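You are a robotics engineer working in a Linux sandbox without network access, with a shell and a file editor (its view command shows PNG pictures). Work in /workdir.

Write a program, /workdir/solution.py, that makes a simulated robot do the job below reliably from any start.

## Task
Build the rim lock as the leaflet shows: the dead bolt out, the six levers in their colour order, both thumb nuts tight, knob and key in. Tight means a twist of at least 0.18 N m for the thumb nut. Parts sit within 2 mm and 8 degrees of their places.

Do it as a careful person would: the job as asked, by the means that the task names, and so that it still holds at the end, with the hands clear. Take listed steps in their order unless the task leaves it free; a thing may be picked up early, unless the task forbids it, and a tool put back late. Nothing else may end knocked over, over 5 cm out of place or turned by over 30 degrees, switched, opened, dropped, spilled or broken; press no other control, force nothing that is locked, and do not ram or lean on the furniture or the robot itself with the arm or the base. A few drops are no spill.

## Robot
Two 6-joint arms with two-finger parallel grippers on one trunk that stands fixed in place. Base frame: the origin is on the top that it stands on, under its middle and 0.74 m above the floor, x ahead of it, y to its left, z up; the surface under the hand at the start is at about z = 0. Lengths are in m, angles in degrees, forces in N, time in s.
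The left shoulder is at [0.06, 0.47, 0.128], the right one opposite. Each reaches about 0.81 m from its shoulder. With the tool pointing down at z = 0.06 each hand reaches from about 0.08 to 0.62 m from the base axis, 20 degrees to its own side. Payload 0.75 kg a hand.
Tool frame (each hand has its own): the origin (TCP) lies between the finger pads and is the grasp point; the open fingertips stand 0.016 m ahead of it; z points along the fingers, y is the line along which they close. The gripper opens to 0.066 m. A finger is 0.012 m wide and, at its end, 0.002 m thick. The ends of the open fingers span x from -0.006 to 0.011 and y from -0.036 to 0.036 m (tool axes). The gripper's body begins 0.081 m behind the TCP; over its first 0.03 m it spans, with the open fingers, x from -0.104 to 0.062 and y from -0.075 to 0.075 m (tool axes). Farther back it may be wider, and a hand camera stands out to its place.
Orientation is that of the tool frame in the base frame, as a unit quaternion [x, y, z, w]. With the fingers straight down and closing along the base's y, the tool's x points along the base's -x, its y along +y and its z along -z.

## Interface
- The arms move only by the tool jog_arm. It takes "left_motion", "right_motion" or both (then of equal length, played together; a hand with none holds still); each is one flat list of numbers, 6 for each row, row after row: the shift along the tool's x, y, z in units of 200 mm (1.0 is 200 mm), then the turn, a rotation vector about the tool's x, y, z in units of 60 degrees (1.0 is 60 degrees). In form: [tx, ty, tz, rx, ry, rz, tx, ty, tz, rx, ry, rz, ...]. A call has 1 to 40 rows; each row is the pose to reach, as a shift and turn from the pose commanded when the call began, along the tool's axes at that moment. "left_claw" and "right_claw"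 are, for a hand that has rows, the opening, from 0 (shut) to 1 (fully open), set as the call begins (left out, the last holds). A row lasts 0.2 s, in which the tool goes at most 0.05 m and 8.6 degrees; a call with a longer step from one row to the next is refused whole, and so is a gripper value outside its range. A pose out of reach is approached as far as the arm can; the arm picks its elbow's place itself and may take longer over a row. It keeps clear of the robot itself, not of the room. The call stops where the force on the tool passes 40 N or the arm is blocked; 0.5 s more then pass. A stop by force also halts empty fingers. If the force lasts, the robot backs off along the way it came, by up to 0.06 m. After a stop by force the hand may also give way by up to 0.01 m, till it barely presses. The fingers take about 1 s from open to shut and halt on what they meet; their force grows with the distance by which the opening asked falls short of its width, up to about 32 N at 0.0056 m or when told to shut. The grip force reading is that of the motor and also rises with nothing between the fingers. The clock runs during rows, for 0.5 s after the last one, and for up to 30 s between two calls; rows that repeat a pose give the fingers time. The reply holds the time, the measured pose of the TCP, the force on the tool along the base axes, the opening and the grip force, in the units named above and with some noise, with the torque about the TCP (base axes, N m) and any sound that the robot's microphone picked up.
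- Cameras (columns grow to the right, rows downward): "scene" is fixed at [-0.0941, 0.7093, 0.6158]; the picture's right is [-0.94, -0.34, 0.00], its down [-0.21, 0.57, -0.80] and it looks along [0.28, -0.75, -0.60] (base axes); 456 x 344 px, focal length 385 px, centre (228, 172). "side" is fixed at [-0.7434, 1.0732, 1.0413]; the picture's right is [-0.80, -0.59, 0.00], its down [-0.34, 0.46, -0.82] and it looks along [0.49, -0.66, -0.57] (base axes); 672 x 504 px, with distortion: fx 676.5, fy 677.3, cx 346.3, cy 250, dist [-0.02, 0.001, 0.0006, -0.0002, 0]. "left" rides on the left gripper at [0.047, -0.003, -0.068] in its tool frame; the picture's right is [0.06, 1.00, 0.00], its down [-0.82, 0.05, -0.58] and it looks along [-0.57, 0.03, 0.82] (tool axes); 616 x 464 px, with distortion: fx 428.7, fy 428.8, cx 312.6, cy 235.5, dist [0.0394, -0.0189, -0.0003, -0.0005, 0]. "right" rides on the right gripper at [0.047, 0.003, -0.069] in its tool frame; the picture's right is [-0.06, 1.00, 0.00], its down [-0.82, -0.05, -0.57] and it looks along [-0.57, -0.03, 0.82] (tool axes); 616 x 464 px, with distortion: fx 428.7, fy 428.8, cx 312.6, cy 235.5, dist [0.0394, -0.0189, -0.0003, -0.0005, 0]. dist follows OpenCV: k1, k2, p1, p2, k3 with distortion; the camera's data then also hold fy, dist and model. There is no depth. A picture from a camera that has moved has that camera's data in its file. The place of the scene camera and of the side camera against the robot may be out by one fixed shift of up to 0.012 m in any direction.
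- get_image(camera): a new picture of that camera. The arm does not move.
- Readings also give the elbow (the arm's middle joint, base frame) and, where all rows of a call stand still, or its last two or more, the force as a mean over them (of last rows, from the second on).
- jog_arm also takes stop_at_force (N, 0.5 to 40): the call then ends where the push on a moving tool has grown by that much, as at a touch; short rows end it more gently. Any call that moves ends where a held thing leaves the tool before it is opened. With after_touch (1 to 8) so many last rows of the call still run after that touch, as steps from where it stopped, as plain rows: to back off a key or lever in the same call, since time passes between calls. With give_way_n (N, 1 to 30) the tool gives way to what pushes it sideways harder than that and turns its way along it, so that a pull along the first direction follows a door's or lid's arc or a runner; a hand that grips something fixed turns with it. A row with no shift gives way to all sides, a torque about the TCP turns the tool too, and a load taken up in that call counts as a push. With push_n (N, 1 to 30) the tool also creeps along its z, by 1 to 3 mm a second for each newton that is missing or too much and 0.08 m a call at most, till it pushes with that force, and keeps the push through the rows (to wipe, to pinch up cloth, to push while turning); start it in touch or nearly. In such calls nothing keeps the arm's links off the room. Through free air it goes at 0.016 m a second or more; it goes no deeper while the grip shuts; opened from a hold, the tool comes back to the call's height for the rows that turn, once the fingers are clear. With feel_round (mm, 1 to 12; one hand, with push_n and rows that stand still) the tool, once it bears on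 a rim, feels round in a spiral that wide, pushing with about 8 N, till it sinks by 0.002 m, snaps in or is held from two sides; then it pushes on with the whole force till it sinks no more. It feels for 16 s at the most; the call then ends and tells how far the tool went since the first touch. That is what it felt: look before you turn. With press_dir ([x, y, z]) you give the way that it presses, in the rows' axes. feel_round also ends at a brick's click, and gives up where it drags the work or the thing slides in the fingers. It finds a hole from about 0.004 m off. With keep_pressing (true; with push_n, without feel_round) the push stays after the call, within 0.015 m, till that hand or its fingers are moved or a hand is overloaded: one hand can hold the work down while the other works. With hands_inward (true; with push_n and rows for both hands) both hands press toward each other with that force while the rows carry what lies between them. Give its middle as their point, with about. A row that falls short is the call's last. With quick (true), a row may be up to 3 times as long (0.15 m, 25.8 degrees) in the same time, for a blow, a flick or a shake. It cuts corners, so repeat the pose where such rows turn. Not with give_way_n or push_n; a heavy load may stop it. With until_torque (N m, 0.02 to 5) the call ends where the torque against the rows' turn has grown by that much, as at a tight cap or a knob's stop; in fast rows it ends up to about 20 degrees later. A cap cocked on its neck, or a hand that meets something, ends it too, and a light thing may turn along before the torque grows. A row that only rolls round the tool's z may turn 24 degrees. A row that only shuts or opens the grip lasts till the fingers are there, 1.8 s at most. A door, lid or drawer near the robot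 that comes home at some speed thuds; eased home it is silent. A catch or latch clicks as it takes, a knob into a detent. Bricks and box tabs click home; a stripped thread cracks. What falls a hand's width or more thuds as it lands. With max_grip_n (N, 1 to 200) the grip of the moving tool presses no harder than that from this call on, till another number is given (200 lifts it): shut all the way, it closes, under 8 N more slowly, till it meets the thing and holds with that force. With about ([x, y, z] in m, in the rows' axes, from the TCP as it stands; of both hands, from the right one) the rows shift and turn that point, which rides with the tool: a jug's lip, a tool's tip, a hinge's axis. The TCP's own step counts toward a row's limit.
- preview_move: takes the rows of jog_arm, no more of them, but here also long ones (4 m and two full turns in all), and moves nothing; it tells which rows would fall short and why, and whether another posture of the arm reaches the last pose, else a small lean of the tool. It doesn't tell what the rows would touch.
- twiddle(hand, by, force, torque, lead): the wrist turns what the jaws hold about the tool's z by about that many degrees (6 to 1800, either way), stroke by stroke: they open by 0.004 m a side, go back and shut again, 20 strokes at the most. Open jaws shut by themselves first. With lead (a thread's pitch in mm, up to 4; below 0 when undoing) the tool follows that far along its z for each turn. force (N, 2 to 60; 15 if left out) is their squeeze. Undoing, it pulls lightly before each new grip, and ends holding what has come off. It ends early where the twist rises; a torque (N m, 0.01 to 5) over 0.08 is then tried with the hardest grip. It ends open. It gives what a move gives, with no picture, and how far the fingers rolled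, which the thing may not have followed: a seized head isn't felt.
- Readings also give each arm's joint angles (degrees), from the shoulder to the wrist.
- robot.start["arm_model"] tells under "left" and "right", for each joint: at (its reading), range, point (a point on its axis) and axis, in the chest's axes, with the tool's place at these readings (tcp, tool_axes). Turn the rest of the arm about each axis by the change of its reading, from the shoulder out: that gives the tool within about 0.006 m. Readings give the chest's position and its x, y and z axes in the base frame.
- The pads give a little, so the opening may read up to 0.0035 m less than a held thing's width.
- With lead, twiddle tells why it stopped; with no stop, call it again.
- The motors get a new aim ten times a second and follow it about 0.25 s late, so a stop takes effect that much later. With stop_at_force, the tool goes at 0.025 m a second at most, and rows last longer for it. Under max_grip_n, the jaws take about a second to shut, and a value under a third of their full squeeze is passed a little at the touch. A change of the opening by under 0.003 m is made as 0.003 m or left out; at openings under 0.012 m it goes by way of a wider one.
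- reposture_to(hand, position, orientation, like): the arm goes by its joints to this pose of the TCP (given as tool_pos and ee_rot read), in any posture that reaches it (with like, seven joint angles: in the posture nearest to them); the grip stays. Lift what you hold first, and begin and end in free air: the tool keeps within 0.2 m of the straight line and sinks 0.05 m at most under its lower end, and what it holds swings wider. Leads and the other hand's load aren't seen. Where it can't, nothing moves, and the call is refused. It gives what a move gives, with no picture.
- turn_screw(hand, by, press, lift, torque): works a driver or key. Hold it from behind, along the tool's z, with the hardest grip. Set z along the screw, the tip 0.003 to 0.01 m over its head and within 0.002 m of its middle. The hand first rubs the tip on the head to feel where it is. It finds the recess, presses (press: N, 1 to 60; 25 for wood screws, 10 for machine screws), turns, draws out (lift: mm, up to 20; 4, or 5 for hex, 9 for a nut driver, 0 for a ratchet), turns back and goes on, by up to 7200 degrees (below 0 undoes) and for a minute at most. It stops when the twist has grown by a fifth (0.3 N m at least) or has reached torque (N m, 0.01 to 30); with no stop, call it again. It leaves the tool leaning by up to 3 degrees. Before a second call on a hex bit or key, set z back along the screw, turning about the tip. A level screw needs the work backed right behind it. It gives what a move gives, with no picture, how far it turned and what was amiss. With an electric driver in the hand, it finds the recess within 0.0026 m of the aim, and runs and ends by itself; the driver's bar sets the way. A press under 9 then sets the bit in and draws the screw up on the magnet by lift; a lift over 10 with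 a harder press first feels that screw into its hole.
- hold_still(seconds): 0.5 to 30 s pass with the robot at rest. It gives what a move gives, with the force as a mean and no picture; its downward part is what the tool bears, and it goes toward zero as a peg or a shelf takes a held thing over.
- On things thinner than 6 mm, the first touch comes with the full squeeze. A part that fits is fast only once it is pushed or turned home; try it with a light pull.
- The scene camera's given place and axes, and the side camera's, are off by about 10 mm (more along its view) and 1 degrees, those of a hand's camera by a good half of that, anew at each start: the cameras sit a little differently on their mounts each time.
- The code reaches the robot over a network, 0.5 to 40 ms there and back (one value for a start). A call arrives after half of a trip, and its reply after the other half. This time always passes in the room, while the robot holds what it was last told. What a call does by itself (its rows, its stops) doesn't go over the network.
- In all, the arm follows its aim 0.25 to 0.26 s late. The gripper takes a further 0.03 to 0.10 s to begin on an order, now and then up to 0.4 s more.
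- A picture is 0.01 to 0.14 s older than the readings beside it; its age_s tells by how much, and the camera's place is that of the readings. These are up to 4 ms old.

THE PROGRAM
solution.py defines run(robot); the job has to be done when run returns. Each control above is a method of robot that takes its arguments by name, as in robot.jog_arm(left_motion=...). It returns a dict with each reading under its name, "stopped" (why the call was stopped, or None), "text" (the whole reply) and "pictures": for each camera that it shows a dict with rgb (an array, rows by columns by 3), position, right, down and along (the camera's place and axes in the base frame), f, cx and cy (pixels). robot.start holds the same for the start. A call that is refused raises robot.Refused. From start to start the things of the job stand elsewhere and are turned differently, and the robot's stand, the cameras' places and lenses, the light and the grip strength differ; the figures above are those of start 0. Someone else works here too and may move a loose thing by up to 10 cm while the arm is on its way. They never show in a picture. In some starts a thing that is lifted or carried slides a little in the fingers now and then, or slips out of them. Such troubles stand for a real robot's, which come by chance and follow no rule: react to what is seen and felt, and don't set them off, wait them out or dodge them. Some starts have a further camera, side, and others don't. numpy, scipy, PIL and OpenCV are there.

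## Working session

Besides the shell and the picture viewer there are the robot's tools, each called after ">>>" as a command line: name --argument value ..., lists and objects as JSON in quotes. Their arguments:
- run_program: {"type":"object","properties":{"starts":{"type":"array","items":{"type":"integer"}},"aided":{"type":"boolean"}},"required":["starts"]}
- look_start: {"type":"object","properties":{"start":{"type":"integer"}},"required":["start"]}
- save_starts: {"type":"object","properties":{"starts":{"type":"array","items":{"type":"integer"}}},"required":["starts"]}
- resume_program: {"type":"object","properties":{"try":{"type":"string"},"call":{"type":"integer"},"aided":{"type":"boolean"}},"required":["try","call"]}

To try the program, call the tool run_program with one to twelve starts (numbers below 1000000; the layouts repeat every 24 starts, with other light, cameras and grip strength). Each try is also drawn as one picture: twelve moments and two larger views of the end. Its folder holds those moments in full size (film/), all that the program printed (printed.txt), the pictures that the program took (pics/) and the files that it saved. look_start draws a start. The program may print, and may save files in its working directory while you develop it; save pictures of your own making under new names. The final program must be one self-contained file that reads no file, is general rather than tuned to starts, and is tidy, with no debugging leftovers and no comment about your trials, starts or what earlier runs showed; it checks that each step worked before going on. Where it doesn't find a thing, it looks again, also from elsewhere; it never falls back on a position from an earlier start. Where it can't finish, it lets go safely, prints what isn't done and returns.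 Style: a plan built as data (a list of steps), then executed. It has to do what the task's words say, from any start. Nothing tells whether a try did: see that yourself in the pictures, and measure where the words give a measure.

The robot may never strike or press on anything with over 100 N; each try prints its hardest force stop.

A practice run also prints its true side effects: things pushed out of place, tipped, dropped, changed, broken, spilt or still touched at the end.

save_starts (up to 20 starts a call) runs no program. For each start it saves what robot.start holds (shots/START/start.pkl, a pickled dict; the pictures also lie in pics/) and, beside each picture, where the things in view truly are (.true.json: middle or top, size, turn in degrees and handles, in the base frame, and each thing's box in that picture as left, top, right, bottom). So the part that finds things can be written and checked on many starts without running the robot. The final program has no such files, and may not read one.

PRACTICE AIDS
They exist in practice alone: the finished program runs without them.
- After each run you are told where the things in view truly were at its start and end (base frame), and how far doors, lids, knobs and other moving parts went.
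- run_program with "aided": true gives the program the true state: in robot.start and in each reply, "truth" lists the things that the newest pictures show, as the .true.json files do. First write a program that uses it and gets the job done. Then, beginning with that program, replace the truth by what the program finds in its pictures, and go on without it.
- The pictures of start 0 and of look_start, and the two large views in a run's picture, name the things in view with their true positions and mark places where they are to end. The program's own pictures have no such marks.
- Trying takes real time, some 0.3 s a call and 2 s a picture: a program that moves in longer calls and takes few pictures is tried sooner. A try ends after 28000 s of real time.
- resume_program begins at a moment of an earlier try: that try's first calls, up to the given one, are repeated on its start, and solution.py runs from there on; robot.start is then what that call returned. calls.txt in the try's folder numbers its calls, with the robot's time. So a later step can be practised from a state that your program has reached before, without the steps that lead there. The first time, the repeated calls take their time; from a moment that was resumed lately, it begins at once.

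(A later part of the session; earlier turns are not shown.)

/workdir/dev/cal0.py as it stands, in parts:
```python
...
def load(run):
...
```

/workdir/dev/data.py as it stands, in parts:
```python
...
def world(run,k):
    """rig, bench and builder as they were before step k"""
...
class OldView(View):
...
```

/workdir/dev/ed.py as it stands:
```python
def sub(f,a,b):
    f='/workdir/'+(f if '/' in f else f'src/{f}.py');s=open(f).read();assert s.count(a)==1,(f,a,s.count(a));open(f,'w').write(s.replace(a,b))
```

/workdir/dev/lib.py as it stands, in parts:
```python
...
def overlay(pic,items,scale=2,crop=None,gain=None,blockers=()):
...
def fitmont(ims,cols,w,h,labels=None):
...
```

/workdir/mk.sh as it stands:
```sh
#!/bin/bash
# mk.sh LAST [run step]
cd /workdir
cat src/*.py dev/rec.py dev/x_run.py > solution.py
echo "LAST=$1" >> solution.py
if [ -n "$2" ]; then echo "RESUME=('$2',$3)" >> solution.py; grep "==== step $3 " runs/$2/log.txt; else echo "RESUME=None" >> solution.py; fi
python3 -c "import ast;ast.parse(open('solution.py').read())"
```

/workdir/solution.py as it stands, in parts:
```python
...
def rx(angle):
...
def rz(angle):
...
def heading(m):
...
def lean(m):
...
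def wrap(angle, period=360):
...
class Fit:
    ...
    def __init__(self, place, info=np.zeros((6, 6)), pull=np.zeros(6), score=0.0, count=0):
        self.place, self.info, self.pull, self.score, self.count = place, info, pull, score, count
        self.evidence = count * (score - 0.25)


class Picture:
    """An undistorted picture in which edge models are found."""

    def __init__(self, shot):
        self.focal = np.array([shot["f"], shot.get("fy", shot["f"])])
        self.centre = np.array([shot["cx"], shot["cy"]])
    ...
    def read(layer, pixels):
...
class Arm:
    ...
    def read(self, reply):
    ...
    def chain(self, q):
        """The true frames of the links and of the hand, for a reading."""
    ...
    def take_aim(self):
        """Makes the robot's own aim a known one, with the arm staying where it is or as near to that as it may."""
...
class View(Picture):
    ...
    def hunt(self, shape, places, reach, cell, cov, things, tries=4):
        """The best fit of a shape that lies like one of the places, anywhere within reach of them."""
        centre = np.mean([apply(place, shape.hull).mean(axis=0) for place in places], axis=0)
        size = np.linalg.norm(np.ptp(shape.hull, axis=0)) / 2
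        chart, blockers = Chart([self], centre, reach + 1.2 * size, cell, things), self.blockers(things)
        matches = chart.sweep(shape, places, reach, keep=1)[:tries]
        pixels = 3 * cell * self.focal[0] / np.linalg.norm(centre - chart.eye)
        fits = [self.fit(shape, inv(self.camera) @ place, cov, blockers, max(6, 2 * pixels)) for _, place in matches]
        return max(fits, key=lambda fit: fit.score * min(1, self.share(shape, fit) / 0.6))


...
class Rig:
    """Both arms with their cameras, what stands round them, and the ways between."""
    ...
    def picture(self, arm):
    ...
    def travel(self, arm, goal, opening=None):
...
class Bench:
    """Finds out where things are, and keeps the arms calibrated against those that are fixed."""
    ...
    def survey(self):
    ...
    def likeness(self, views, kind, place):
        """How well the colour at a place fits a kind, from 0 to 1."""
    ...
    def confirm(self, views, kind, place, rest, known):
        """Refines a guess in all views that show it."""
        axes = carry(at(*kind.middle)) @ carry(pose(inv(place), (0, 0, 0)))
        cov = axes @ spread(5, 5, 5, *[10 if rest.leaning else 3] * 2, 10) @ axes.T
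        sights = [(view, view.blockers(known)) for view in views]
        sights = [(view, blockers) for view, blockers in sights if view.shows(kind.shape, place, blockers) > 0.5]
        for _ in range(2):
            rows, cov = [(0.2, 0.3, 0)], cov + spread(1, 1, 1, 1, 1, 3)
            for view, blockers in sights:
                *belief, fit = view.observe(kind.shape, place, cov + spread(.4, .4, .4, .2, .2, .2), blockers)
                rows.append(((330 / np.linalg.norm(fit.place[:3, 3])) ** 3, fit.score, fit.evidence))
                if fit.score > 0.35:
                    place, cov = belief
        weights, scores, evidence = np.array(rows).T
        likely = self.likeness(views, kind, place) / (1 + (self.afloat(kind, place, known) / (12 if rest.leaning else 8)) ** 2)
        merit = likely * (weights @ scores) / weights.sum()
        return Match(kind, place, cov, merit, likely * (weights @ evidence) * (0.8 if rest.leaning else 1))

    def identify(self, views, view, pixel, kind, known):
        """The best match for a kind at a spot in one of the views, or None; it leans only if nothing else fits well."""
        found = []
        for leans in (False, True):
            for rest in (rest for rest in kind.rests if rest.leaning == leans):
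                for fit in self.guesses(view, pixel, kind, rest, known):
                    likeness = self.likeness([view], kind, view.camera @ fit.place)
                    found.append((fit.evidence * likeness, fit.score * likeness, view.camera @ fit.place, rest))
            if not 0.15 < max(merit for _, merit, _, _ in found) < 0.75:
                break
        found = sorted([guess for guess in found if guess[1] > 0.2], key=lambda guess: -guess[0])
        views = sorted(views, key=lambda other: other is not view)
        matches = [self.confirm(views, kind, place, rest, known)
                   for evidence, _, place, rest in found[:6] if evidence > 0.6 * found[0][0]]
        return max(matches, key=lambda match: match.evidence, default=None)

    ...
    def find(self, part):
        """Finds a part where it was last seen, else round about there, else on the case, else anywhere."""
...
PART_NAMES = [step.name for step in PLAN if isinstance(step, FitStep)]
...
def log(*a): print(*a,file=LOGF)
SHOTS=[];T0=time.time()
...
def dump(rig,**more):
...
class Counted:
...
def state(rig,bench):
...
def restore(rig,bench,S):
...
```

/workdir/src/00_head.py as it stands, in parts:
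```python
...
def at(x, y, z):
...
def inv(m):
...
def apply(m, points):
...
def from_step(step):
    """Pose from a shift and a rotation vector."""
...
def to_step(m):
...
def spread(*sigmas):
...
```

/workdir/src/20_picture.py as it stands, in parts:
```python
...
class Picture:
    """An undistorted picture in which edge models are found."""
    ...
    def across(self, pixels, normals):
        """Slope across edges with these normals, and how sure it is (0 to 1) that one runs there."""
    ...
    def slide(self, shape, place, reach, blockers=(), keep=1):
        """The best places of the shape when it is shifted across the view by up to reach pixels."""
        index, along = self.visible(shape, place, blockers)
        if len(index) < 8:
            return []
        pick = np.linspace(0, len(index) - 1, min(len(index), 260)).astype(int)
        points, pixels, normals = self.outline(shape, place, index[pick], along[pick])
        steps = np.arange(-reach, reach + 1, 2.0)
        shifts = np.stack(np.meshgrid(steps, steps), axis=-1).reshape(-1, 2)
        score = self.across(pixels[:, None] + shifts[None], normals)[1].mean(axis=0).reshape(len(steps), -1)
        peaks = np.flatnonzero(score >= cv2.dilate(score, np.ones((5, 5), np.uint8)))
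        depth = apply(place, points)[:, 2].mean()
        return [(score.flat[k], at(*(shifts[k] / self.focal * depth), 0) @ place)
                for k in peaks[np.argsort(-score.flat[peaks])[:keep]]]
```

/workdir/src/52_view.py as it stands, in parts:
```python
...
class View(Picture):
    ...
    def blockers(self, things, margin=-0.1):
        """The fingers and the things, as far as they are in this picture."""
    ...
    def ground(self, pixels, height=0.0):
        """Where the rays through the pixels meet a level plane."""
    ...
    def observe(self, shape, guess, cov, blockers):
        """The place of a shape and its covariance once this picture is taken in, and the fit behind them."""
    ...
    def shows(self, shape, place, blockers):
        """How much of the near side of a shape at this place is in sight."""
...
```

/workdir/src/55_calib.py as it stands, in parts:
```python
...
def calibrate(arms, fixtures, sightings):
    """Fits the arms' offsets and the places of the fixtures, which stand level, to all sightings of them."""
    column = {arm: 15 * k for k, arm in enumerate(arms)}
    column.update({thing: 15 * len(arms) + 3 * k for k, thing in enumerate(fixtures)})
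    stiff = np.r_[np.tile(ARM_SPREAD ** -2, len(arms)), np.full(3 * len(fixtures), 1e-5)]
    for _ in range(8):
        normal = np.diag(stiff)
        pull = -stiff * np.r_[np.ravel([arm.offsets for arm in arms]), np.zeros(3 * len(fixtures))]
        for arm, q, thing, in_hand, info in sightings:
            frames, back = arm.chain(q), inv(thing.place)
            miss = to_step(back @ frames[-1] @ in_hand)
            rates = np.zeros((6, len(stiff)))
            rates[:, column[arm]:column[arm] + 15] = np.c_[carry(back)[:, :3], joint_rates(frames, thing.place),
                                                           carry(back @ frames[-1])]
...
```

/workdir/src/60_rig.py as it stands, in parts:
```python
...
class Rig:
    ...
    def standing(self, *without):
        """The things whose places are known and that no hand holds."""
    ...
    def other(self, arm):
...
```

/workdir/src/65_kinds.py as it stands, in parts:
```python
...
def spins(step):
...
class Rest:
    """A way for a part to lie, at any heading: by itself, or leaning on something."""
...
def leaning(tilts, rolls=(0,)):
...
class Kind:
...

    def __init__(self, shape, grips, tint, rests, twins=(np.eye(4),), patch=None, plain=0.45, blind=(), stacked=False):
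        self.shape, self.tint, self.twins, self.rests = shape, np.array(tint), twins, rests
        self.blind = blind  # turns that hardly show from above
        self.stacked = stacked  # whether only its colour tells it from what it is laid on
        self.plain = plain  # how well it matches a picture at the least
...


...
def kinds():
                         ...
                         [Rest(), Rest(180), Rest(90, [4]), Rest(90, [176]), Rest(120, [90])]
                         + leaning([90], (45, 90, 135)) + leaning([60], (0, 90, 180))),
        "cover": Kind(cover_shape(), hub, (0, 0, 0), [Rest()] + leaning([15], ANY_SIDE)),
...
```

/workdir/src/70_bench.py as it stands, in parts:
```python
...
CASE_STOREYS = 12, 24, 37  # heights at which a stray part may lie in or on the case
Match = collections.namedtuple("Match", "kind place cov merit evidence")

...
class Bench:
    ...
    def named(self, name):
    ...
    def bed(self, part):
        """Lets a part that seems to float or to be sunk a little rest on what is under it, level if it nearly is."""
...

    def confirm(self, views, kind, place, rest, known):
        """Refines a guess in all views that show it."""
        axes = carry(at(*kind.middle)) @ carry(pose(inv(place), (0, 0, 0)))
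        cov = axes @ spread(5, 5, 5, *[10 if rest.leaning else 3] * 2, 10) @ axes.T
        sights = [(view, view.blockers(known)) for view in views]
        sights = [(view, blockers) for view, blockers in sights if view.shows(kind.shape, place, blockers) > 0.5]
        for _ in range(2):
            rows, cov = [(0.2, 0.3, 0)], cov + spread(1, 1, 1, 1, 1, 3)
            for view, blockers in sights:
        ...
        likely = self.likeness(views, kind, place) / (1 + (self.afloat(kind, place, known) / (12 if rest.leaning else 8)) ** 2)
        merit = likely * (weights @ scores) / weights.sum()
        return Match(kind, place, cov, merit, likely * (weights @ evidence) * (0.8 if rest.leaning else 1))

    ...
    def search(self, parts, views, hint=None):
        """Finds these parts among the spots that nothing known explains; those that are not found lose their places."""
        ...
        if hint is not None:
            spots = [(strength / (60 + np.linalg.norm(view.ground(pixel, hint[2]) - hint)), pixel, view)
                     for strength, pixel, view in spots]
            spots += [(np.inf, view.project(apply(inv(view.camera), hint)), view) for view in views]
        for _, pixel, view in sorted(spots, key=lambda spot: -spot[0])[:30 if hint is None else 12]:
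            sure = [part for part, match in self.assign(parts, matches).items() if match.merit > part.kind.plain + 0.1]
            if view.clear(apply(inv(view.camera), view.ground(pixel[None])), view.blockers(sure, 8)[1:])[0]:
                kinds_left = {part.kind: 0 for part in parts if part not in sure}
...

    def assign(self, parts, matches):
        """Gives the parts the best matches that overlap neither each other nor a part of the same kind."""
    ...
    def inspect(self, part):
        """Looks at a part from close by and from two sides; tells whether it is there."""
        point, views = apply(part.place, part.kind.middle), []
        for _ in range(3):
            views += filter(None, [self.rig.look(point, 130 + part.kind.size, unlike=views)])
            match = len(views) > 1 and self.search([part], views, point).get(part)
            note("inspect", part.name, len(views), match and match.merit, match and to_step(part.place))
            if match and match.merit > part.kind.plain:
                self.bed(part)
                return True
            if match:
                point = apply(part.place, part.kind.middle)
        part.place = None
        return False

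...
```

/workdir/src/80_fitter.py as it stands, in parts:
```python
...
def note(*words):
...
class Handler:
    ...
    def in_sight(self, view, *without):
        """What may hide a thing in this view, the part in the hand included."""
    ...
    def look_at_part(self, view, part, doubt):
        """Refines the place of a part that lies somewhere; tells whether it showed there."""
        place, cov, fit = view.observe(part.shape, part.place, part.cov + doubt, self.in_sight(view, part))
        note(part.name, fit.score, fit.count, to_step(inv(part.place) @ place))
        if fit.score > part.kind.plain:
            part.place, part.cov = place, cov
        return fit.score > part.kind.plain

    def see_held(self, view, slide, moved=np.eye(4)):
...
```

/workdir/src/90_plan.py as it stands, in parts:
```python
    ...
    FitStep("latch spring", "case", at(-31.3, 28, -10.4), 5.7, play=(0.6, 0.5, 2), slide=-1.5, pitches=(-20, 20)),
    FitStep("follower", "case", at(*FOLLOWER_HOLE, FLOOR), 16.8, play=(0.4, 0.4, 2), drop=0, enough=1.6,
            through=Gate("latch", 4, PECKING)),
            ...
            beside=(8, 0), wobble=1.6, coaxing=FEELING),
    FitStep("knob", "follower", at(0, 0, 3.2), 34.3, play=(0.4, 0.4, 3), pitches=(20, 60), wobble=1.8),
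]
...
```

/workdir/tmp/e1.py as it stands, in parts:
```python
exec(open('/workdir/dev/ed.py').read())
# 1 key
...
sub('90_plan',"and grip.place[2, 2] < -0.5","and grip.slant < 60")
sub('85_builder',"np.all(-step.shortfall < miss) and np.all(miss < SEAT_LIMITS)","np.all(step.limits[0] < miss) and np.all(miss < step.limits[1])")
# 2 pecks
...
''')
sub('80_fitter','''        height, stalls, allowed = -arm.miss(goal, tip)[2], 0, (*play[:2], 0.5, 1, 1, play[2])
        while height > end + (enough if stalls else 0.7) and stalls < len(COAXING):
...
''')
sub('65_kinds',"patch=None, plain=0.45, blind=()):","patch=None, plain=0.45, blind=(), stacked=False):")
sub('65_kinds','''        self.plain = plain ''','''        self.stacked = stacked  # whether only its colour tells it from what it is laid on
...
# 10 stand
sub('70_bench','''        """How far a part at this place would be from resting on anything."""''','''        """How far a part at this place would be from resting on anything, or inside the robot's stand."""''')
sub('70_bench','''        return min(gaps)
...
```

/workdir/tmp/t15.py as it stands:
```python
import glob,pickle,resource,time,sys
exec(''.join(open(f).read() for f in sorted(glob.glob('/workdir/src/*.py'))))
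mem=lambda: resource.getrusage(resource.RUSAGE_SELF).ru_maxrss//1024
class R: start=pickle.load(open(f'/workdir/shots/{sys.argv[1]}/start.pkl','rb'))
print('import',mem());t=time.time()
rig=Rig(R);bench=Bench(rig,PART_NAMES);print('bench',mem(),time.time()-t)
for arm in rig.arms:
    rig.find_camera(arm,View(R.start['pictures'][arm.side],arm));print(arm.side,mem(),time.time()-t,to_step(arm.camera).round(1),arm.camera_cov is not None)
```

```bash
cd /workdir && cp -r src src_036 && sed -n 95,125p dev/data.py && printf 'def run(robot):\n    pass\n' > solution.py
```

```text
def bench13(s):
    rig,V,D=load(13,s);n=[v.arm.side for v in V].index('right');S=V[:9]+V[n:n+9];B=Bench(rig,NAMES);P=pickle.load(open(f'/workdir/tmp/bench{s}.pkl','rb'))
    for i,t in enumerate(rig.things): t.place=P['things'][i]
    for a,o,g in zip(rig.arms,P['off'],P['grey']): a.offsets=o;B.grey[a]=g
    return B,S,V,D

class load:
    """pictures of a run: load('022_start0')[k]"""
    def __init__(s,name):
        s.dir=sorted(glob.glob(f'/workdir/runs/{name}*'),key=len)[0];s.D=pickle.load(open(s.dir+'/pics.pkl','rb'));s.pics=s.D['pics']
        s.files=sorted([f for f in glob.glob(s.dir+'/pics/*.png')],key=lambda f:int(os.path.basename(f).split('_')[0]))
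        s.files=[f for f in s.files if not os.path.basename(f).startswith('000_')]
    def __getitem__(s,k):
        p=s.pics[k]
        if p['rgb'] is None:
            for f in s.files:
                if f.endswith(p['side']+'.png') and np.allclose(json.load(open(f[:-3]+'json'))['position'],p['position'],atol=2e-5) and abs(json.load(open(f[:-3]+'json')).get('age_s',0)-p['age_s'])<1e-6:
                    p['rgb']=cv2.imread(f)[:,:,::-1].copy();break
        return p
class FakeRobot:
    Refused=Exception
    def __init__(s): s.start=pickle.load(open('/workdir/shots/0/start.pkl','rb'))
def world(run,k):
    """rig, bench and builder as they were before step k"""
    exec(open('/workdir/dev/x_run.py').read().split('def state')[1].join(['def state','']).split('def _picture')[0],globals());globals()['CALLS']=[0]
    rig=Rig(FakeRobot());bench=Bench(rig,PART_NAMES);restore(rig,bench,pickle.load(open(f'/workdir/runs/{run}/state{k}.pkl','rb')))
    for t in rig.things:
        if t.place is not None: t.place=from_step(to_step(t.place))
    return rig,bench,Builder(rig,bench)
class OldView(View):
    def __init__(s,p,rig):
```

>>> resume_program --try "036_start1072" --call 440

```text
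start 1072: the program ran to its end; ended at 923 s after 0 calls; force stops 0; side effects: none; picture: runs/037_start1072/film.png
truly, at the start (base frame, m): dead bolt middle [0.234, 0.192, 0.031], turned 89.0 degrees; red-marked lever middle [0.213, -0.17, 0.021], turned 95.0 degrees; white-marked lever middle [0.28, -0.262, 0.021], turned 95.0 degrees; blue-marked lever middle [0.156, -0.175, 0.021], turned 95.0 degrees; black-marked lever middle [0.222, -0.268, 0.021], turned 95.0 degrees; green-marked lever middle [0.271, -0.165, 0.021], turned 95.0 degrees; purple-marked lever middle [0.165, -0.273, 0.021], turned 95.0 degrees; packing washer middle [0.117, 0.29, 0.022], turned 89.0 degrees; key bush middle [0.306, 0.244, 0.005], turned 166.0 degrees; latch bolt middle [0.178, 0.193, 0.029], turned 89.0 degrees; knob follower middle [0.038, 0.356, 0.012], turned -179.0 degrees; latch spring middle [0.235, 0.298, 0.016], turned -1.0 degrees; rim lock cover middle [0.016, -0.249, 0.03], turned 80.0 degrees; door knob middle [0.022, -0.091, 0.034], turned 56.0 degrees; pipe key middle [0.116, 0.223, 0.042], turned 89.0 degrees; thumb nut middle [0.15, 0.371, 0.007], turned 24.0 degrees
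truly, at the end (base frame, m): dead bolt middle [0.122, 0.026, 0.022], turned 91.0 degrees; red-marked lever middle [0.12, -0.004, 0.015], turned 92.0 degrees; white-marked lever middle [0.12, -0.005, 0.018], turned 92.0 degrees; blue-marked lever middle [0.12, -0.005, 0.02], turned 92.0 degrees; black-marked lever middle [0.12, -0.005, 0.022], turned 91.0 degrees; green-marked lever middle [0.12, -0.005, 0.025], turned 91.0 degrees; purple-marked lever middle [0.12, -0.005, 0.027], turned 91.0 degrees; packing washer middle [0.079, 0.11, 0.002], turned -151.0 degrees; key bush middle [0.146, 0.008, 0.016], turned -159.0 degrees; latch bolt middle [0.178, 0.193, 0.029], turned 89.0 degrees; knob follower middle [0.038, 0.356, 0.012], turned -179.0 degrees; latch spring middle [0.235, 0.298, 0.017], turned -1.0 degrees; rim lock cover middle [0.016, -0.249, 0.03], turned 80.0 degrees; door knob middle [0.022, -0.091, 0.034], turned 56.0 degrees; pipe key middle [0.116, 0.223, 0.042], turned 89.0 degrees; thumb nut middle [0.017, 0.133, 0.019], turned -169.0 degrees
```

```bash
cd /workdir; ls runs/037_start1072 runs/037_start1072/pics | head -20; ls runs/037_start1072/pics | wc -l; sed -n 125,140p dev/data.py; ls runs/036_start1072/pics | wc -l
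```

```text
runs/037_start1072:
calls.txt
film
film.png
printed.txt
solution.py
0
    def __init__(s,p,rig):
        Picture.__init__(s,p);s.arm=rig.arms[p['side']=='right'];s.q=p['q'];s.width=round(p['width'],1);s.fix=np.eye(4);s._cam=p['cam']
    @property
    def camera(s): return s.fix@s._cam
0ls: cannot access 'runs/037_start1072/pics': No such file or directory
ls: cannot access 'runs/037_start1072/pics': No such file or directory
ls: cannot access 'runs/036_start1072/pics': No such file or directory
```

```bash
cd /workdir && cat > dev/x_retake.py <<'E'
def run(robot):
    robot=Counted(robot);rig=Rig(robot);bench=Bench(rig,PART_NAMES)
    restore(rig,bench,pickle.load(open(f'/workdir/runs/{SRC}/state{STATE}.pkl','rb')))
    for a in rig.arms: a.read(robot.start);a.fix=np.eye(4);a.take_aim()
    old=pickle.load(open(f'/workdir/runs/{SRC}/pics.pkl','rb'))['pics']
    for k in WHICH:
        p=old[k];a=rig.arms[p['side']=='right']
        try:
            rig.travel(a,a.chain(p['q'])[-1],p['width']);rig.picture(a);SHOTS[-1]['old']=k
        except Snag as e: log(k,e)
    dump(rig)
E
./mk.sh 99; cat dev/x_retake.py >> solution.py; echo "SRC='036_start1072';STATE=9;WHICH=[k for k in range(57,104) if k not in (60,64,76,80,83,92)]" >> solution.py
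```

```text
(no output)
```

>>> resume_program --try "036_start1072" --call 440

```text
start 1072: the program ran to its end; ended at 1142 s after 107 calls; force stops 0; side effects: none; picture: runs/038_start1072/film.png
truly, at the start (base frame, m): dead bolt middle [0.234, 0.192, 0.031], turned 89.0 degrees; red-marked lever middle [0.213, -0.17, 0.021], turned 95.0 degrees; white-marked lever middle [0.28, -0.262, 0.021], turned 95.0 degrees; blue-marked lever middle [0.156, -0.175, 0.021], turned 95.0 degrees; black-marked lever middle [0.222, -0.268, 0.021], turned 95.0 degrees; green-marked lever middle [0.271, -0.165, 0.021], turned 95.0 degrees; purple-marked lever middle [0.165, -0.273, 0.021], turned 95.0 degrees; packing washer middle [0.117, 0.29, 0.022], turned 89.0 degrees; key bush middle [0.306, 0.244, 0.005], turned 166.0 degrees; latch bolt middle [0.178, 0.193, 0.029], turned 89.0 degrees; knob follower middle [0.038, 0.356, 0.012], turned -179.0 degrees; latch spring middle [0.235, 0.298, 0.016], turned -1.0 degrees; rim lock cover middle [0.016, -0.249, 0.03], turned 80.0 degrees; door knob middle [0.022, -0.091, 0.034], turned 56.0 degrees; pipe key middle [0.116, 0.223, 0.042], turned 89.0 degrees; thumb nut middle [0.15, 0.371, 0.007], turned 24.0 degrees
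truly, at the end (base frame, m): dead bolt middle [0.122, 0.026, 0.022], turned 91.0 degrees; red-marked lever middle [0.12, -0.004, 0.015], turned 92.0 degrees; white-marked lever middle [0.12, -0.005, 0.018], turned 92.0 degrees; blue-marked lever middle [0.12, -0.005, 0.02], turned 92.0 degrees; black-marked lever middle [0.12, -0.005, 0.022], turned 91.0 degrees; green-marked lever middle [0.12, -0.005, 0.025], turned 91.0 degrees; purple-marked lever middle [0.12, -0.005, 0.027], turned 91.0 degrees; packing washer middle [0.079, 0.11, 0.002], turned -151.0 degrees; key bush middle [0.146, 0.008, 0.016], turned -159.0 degrees; latch bolt middle [0.178, 0.193, 0.029], turned 89.0 degrees; knob follower middle [0.038, 0.356, 0.012], turned -179.0 degrees; latch spring middle [0.235, 0.298, 0.017], turned -1.0 degrees; rim lock cover middle [0.016, -0.249, 0.03], turned 80.0 degrees; door knob middle [0.022, -0.091, 0.034], turned 56.0 degrees; pipe key middle [0.116, 0.223, 0.042], turned 89.0 degrees; thumb nut middle [0.15, 0.371, 0.007], turned 24.0 degrees
```

```bash
cd /workdir && mkdir -p keep && cp -r runs/038_start1072/pics keep/038_start1072 && python3 - <<'E'
import re
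t=open('dev/data.py').read()
t=t.replace("glob.glob(s.dir+'/pics/*.png')]","glob.glob(s.dir+'/pics/*.png') or glob.glob(s.dir.replace('/runs/','/keep/')+'/*.png')]")
open('dev/data.py','w').write(t)
E
cat > tmp/t16.py <<'E'
exec(open('/workdir/dev/data.py').read())
D=load('038_start1072');N={p['old']:k for k,p in enumerate(D.pics)};K=kinds()
F={(57,58,59):[153.38,56.25,18.68,53.37,-36.5,-98.58],(61,62,63):[541.97,-20.37,-2.24,-7.31,4.93,-1.7],(77,78,79):[357.26,33.96,-4.17,19.55,19.99,88.54],(81,82,75):[375.29,147.09,3.02,11.93,35.16,131.75]}
ims=[];lab=[]
for ks,s in F.items():
    for k in ks:
        p=dict(D[N[k]]);p['rgb']=(255*(p['rgb']/255)**.6).astype('u1');ims.append(overlay(Picture(p),[(K['packing washer'].shape,inv(p['cam'])@from_step(s))],1));lab.append(str(k))
cv2.imwrite('tmp/a.png',fitmont(ims,3,520,392,lab))
E
python3 tmp/t16.py && echo ok
```

```text
ok
```

View /workdir/tmp/a.png

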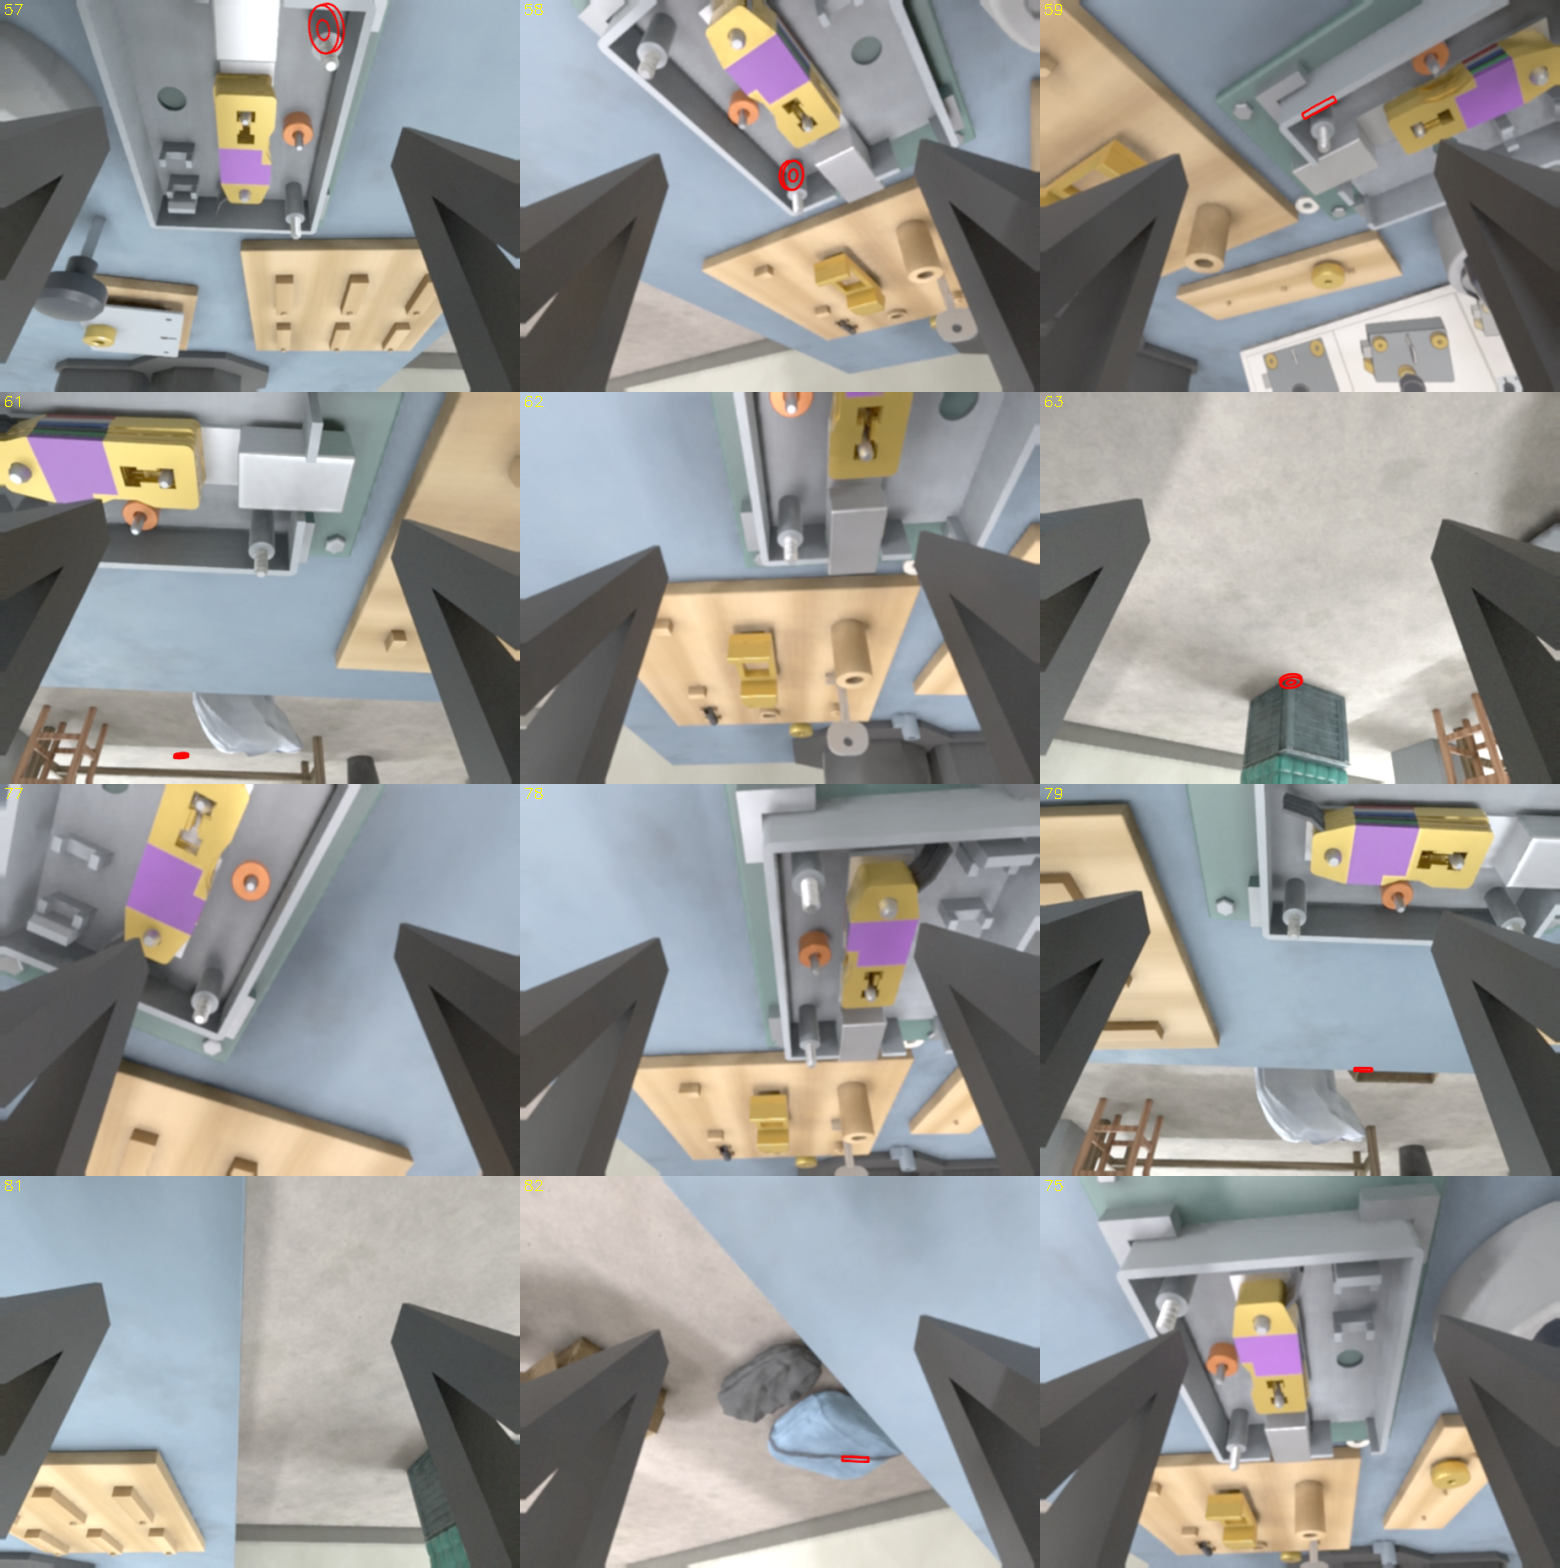

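```bash
cd /workdir && python3 - <<'E'
exec(open('dev/ed.py').read())
sub('20_picture','''        score = self.across(pixels[:, None] + shifts[None], normals)[1].mean(axis=0).reshape(len(steps), -1)
''','''        score = np.array([self.across(pixels[:, None] + row, normals)[1].mean(axis=0) for row in np.split(shifts, len(steps))])
''')
sub('65_kinds','''patch=None, plain=0.45, blind=(), stacked=False):''','''patch=None, plain=0.45, blind=(), lookalikes=(),
                 stacked=False):''')
sub('65_kinds','''        self.stacked = stacked ''','''        self.lookalikes = lookalikes  # turns that leave most of its edges where they are
        self.stacked = stacked ''')
sub('65_kinds','''leaning([60], (0, 90, 180))),''','''leaning([60], (0, 90, 180)), lookalikes=spins(90)[1:]),''')
sub('70_bench','"kind place cov merit evidence")','"kind place cov merit evidence witnesses")')
sub('70_bench','''    def confirm(self, views, kind, place, rest, known):
        """Refines a guess in all views that show it."""
''','''    def confirm(self, views, kind, place, rest, known):
        """The best match for a guess or for a turn that looks much like it."""
        return max((self.refine(views, kind, place @ spin, rest, known) for spin in (np.eye(4), *kind.lookalikes)),
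                   key=lambda match: match.merit)

    def refine(self, views, kind, place, rest, known):
        """Refines a guess in all views that show it."""
''')
sub('70_bench','''        merit = likely * (weights @ scores) / weights.sum()
        return Match(kind, place, cov, merit, likely * (weights @ evidence) * (0.8 if rest.leaning else 1))''',
'''        witnesses = np.sum(scores[1:] > 0.9 * kind.plain)
        merit = likely * (weights @ scores) / weights.sum() * (1 if witnesses > 1 else 0.85)
        return Match(kind, place, cov, merit, likely * (weights @ evidence) * (0.8 if rest.leaning else 1), witnesses)''')
sub('70_bench','''            spots = [(strength / (60 + np.linalg.norm(view.ground(pixel, hint[2]) - hint)), pixel, view)
                     for strength, pixel, view in spots]
''','''            spots = [(strength / (60 + away), pixel, view) for strength, pixel, view in spots
                     if (away := np.linalg.norm(view.ground(pixel, hint[2]) - hint)) < 180]
''')
sub('70_bench','''        for _, pixel, view in sorted(spots, key=lambda spot: -spot[0])[:30 if hint is None else 12]:
            sure = [part for part, match in self.assign(parts, matches).items() if match.merit > part.kind.plain + 0.1]
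''','''        for strength, pixel, view in sorted(spots, key=lambda spot: -spot[0])[:30 if hint is None else 12]:
            lead = 0.1 if strength < np.inf else 0.25
            sure = [part for part, match in self.assign(parts, matches).items() if match.merit > part.kind.plain + lead]
''')
sub('70_bench','''        """Looks at a part from close by and from two sides; tells whether it is there."""
        point, views = apply(part.place, part.kind.middle), []
        for _ in range(3):
''','''        """Looks at a part from close by and from several sides; tells whether it is there."""
        point, views = apply(part.place, part.kind.middle), []
        for witnesses in (2, 2, 2, 1):
''')
sub('70_bench','''match and match.merit, match and to_step(part.place))
            if match and match.merit > part.kind.plain:
                self.bed(part)
                return True
            if match:
                point = apply(part.place, part.kind.middle)
''','''match and match.merit, match and to_step(part.place), match and match.witnesses)
            if match:
                aimed, point = point, apply(part.place, part.kind.middle)
                if match.merit > part.kind.plain and match.witnesses >= witnesses and np.linalg.norm(point - aimed) < 50:
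                    self.bed(part)
                    return True
''')
sub('80_fitter','''        """Refines the place of a part that lies somewhere; tells whether it showed there."""
        place, cov, fit = view.observe(part.shape, part.place, part.cov + doubt, self.in_sight(view, part))
        note(part.name, fit.score, fit.count, to_step(inv(part.place) @ place))
        if fit.score > part.kind.plain:
            part.place, part.cov = place, cov
        return fit.score > part.kind.plain
''','''        """Refines the place of a part that lies somewhere; tells whether it showed there, and that way round."""
        (place, cov, fit), *others = [view.observe(part.shape, part.place @ spin, part.cov + doubt, self.in_sight(view, part))
                                      for spin in (np.eye(4), *part.kind.lookalikes)]
        note(part.name, fit.score, fit.count, to_step(inv(part.place) @ place), *[other.score for _, _, other in others])
        there = fit.score > max([part.kind.plain] + [other.score - 0.08 for _, _, other in others])
        if there:
            part.place, part.cov = place, cov
        return there
''')
sub('85_builder','''        for _ in range(8):
            try:''','''        for _ in range(12):
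            try:''')
sub('90_plan','34.3, play=(0.4, 0.4, 3)','34.3, play=(0.4, 0.4, 1.2)')
sub('90_plan','16.8, play=(0.4, 0.4, 2)','16.8, play=(0.4, 0.4, 1.5)')
E
python3 tmp/t15.py 1049
cat > tmp/t17.py <<'E'
exec(open('/workdir/dev/data.py').read())
import time
D=load('038_start1072');N={p['old']:k for k,p in enumerate(D.pics)}
rig,bench,b=world('036_start1072',9);part=bench.named('packing washer')[0]
for ks,h in [((57,58),(156,65,29)),((57,58,59),(156,65,29)),((61,62),(153,56,19)),((68,69,70),(542,-20,0)),((71,72,73),(116,10,23)),((74,75),(164,0,10)),((77,78),(164,0,10)),((77,78,79),(155,-39,34)),((81,82),(357,34,0)),((99,100,101),(116,10,23)),((102,103),(80,109,1))]:
    t=time.time();V=[OldView(D[N[k]],rig) for k in ks];part.place=at(*h) if len(ks)==2 or ks[0] in(57,77) else None
    m=bench.search([part],V,np.array(h,float)).get(part)
    print(ks,m and (round(m.merit,2),m.witnesses,to_step(m.place).round(0)),round(time.time()-t))
for ks,s in {(57,58,59):[153.38,56.25,18.68,53.37,-36.5,-98.58],(74,75):[164.16,-0.66,10.67,38.83,11.2,87.88],(71,72,73):[80.6,108.9,0,0,0,0]}.items():
    V=[OldView(D[N[k]],rig) for k in ks];m=bench.confirm(V,part.kind,from_step(s),Rest(),rig.standing(part));print(ks,m.merit,m.witnesses)
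E
python3 tmp/t17.py
```

```text
import 100
bench 102 0.276796817779541
left 125 5.561599493026733 [ 40.7  -1.2 -64.6 -28.3 -25.5  83.5] True
right 128 10.888876914978027 [ 47.    1.2 -79.1 -26.6 -28.1  90.4] True
(57, 58) (np.float64(0.75), np.int64(1), array([108., -10.,  36.,  58.,  59.,  77.])) 7
(57, 58, 59) (np.float64(0.7), np.int64(1), array([ 78., 110.,  -2.,  -0.,   3.,  -0.])) 5
(61, 62) (np.float64(0.6), np.int64(1), array([362.,  21.,   6.,  52.,  -0.,  24.])) 3
(68, 69, 70) None 2
(71, 72, 73) (np.float64(0.72), np.int64(2), array([ 80., 109.,   0.,   0.,   1.,  -4.])) 4
(74, 75) None 3
(77, 78) None 4
(77, 78, 79) (np.float64(0.3), np.int64(1), array([155., -42.,  31.,  34., -26., -50.])) 6
(81, 82) (np.float64(0.52), np.int64(1), array([374., 151.,   0.,  14.,  35., 131.])) 2
(99, 100, 101) (np.float64(0.74), np.int64(2), array([111.,  -8.,  13.,  51.,  54.,  79.])) 4
(102, 103) (np.float64(0.86), np.int64(2), array([ 81., 109.,   0.,   1.,   0.,  -2.])) 1
(57, 58, 59) 0.2549991122576808 0
(74, 75) 0.2537974463782806 0
(71, 72, 73) 0.7155189045057915 2
```

```bash
cd /workdir && grep -n -A16 "def gap" src/10_shape.py; grep -n -B1 -A12 "def skin\|def cloud\|def samples" src/10_shape.py | head -40
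```

```text
90:    def gap(self, other, place):
91-        """A lower bound for the distance to another shape that has this place in this one's axes."""
92-        return np.maximum(self.separations(other, place), other.separations(self, inv(place)).T).min()
93-
94-    @property
95-    def samples(self):
96-        """Points about a millimetre apart on the edges: the edge of each, and how far along it."""
97-        if self._samples is None:
98-            length = np.linalg.norm(self.edges[:, 1] - self.edges[:, 0], axis=1)
99-            counts = np.ceil(length / np.clip(length / 30, 1.0, 4.0)).astype(int) * (length > 0.05)
100-            index = np.repeat(np.arange(len(counts)), counts)
101-            self._samples = index, np.concatenate([(np.arange(n) + 0.5) / max(n, 1) for n in counts])
102-        return self._samples
103-
104-    def points(self, index, along):
105-        return self.edges[index, 0] + along[:, None] * (self.edges[index, 1] - self.edges[index, 0])
106-
94-    @property
95:    def samples(self):
96-        """Points about a millimetre apart on the edges: the edge of each, and how far along it."""
97-        if self._samples is None:
98-            length = np.linalg.norm(self.edges[:, 1] - self.edges[:, 0], axis=1)
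99-            counts = np.ceil(length / np.clip(length / 30, 1.0, 4.0)).astype(int) * (length > 0.05)
100-            index = np.repeat(np.arange(len(counts)), counts)
101-            self._samples = index, np.concatenate([(np.arange(n) + 0.5) / max(n, 1) for n in counts])
102-        return self._samples
103-
104-    def points(self, index, along):
105-        return self.edges[index, 0] + along[:, None] * (self.edges[index, 1] - self.edges[index, 0])
106-
107-    def seen_from(self, eye, most=2000):
```

```bash
cd /workdir && cat >> tmp/t17.py <<'E'
for ks,s in {(57,58):[108., -10.,  36.,  58.,  59.,  77.],(61,62):[362.,  21.,   6.,  52.,  -0.,  24.],(81,82):[374., 151.,   0.,  14.,  35., 131.],(99,100,101):[111.,  -8.,  13.,  51.,  54.,  79.],(59,71,72,73,99,100,101,102,103):[80.6,108.9,0,0,0,0]}.items():
    out=[]
    for k in ks:
        v=OldView(D[N[k]],rig);f=v.observe(part.shape,from_step(s),spread(2,2,2,3,3,3),v.blockers(rig.standing(part)))[2]
        e=np.linalg.eigvalsh(f.info[:3,:3]);out.append((k,round(f.score,2),f.count,round(float(e[1]/max(e[2],1e-9)),2)))
    print(out)
for name in ('key','latch spring','latch','purple lever','dead bolt','knob','follower'):
    q=bench.named(name)[0];out=[]
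    for k in N:
        v=OldView(D[N[k]],rig);bl=v.blockers(rig.standing(q))
        if v.shows(q.shape,q.place,bl)>.5:
            f=v.observe(q.shape,q.place,spread(2,2,2,1,1,1),bl)[2];e=np.linalg.eigvalsh(f.info[:3,:3]);out.append((round(f.score,2),round(float(e[1]/max(e[2],1e-9)),2)))
    print(name,out[:8])
E
sed -i 's/^for ks,h in \[/for ks,h in 0*[/' tmp/t17.py; python3 tmp/t17.py
```

```text
(57, 58, 59) 0.2549991122576808 0
(74, 75) 0.2537974463782806 0
(71, 72, 73) 0.7155189045057915 2
[(57, 0.39, 89, 0.0), (58, 0.9, 79, 0.0)]
[(61, 0.85, 75, 0.0), (62, 0.0, 0, 0.0)]
[(81, 0.0, 0, 0.0), (82, 0.86, 71, 0.01)]
[(99, 0.86, 72, 0.0), (100, 0.98, 18, 0.0), (101, 0.0, 0, 0.0)]
[(59, 0.95, 81, 0.59), (71, 0.0, 0, 0.0), (72, 0.85, 80, 0.75), (73, 0.99, 16, 0.12), (99, 0.85, 82, 0.67), (100, 0.0, 0, 0.0), (101, 0.0, 0, 0.0), (102, 0.98, 39, 0.61), (103, 0.95, 87, 0.65)]
key [(0.63, 0.96), (0.64, 0.75), (0.62, 0.93), (0.65, 0.94)]
latch spring [(0.75, 0.59), (0.74, 0.64), (0.72, 0.55), (0.79, 0.56), (0.74, 0.6)]
latch [(0.67, 0.61), (0.59, 0.83), (0.62, 0.68), (0.61, 0.54), (0.65, 0.88), (0.61, 0.66)]
purple lever [(0.85, 0.96), (0.79, 0.83), (0.83, 0.92), (0.86, 0.76), (0.84, 0.66), (0.84, 0.68), (0.83, 0.68), (0.84, 0.71)]
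dead bolt [(0.63, 0.67), (0.69, 0.73), (0.65, 0.85), (0.6, 0.64), (0.64, 0.71), (0.6, 0.84), (0.58, 0.67), (0.57, 0.65)]
knob [(0.75, 0.39), (0.74, 0.67), (0.79, 0.51), (0.74, 0.68)]
follower [(0.49, 0.44), (0.49, 0.61), (0.5, 0.38)]
```

```bash
cd /workdir && python3 - <<'E'
exec(open('dev/ed.py').read())
sub('20_picture','''        self.evidence = count * (score - 0.25)
''','''        self.evidence = count * (score - 0.25)

    @property
    def distinct(self):
        """From 1 down to 0, where the matched edges all run one way: any straight line would do for those."""
        _, lesser, greater = np.linalg.eigvalsh(self.info[:3, :3])
        return min(1, 12 * lesser / max(greater, 1e-9))
''')
sub('70_bench','''** 3, fit.score, fit.evidence))''','''** 3, fit.score * fit.distinct, fit.evidence * fit.distinct))''')
sub('70_bench','''likeness = self.likeness([view], kind, view.camera @ fit.place)''','''likeness = self.likeness([view], kind, view.camera @ fit.place) * fit.distinct''')
sub('52_view','''key=lambda fit: fit.score * min(1, self.share''','''key=lambda fit: fit.score * fit.distinct * min(1, self.share''')
E
sed -i 's/^for ks,h in 0\*\[/for ks,h in [/' tmp/t17.py; python3 tmp/t17.py | head -11 | sed 's/np.float64//;s/np.int64//'
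cat > dev/x_insp.py <<'E'
TRUE={'key bush':'key bush','follower':'knob follower','thumb nut':'thumb nut','knob':'door knob'}
def run(robot):
    import resource
    robot=Counted(robot);rig=Rig(robot);bench=Bench(rig,PART_NAMES)
    try:
        bench.survey();pickle.dump(state(rig,bench),open('state0.pkl','wb'))
        for part in bench.parts:
            if part.name not in TRUE: continue
            log('survey',part.name,None if part.place is None else to_step(part.place))
            if part.name=='follower' and part.place is not None: part.place=part.place@rz(180)
            if part.name=='thumb nut' and part.place is not None: part.place=part.place@at(*part.kind.middle)@rx(180)@at(*-part.kind.middle)
            n=len(SHOTS);t=time.process_time();bench.find(part);m=apply(part.place,part.kind.middle)
            T=[t for p in SHOTS[n:] for t in p['truth'] or [] if t['name']==TRUE[part.name]]
            T=min(T,key=lambda t:np.linalg.norm(np.array(t['centre'])*1000-m),default=None)
            log('RESULT',part.name,len(SHOTS)-n,round(time.process_time()-t),T and ((m-np.array(T['centre'])*1000).round(1),'yaw',round(wrap(heading(part.place)-T['yaw'])),'tilt',round(lean(part.place)),T['tilt']))
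    except Exception: log(traceback.format_exc())
    dump(rig);log('mem',resource.getrusage(resource.RUSAGE_SELF).ru_maxrss//1024)
E
./mk.sh 99; cat dev/x_insp.py >> solution.py
```

```text
(57, 58) ((0.32), (0), array([ 160.,  -47.,   27.,   14.,  -60., -138.])) 7
(57, 58, 59) ((0.7), (1), array([ 78., 110.,  -2.,  -0.,   3.,  -0.])) 4
(61, 62) None 3
(68, 69, 70) None 1
(71, 72, 73) ((0.72), (2), array([ 80., 109.,   0.,   0.,   1.,  -4.])) 4
(74, 75) None 3
(77, 78) None 5
(77, 78, 79) None 7
(81, 82) None 2
(99, 100, 101) ((0.73), (2), array([ 81., 109.,   0.,  -0.,   0.,  -2.])) 6
(102, 103) ((0.86), (2), array([ 81., 109.,   0.,   1.,   0.,  -2.])) 1
```

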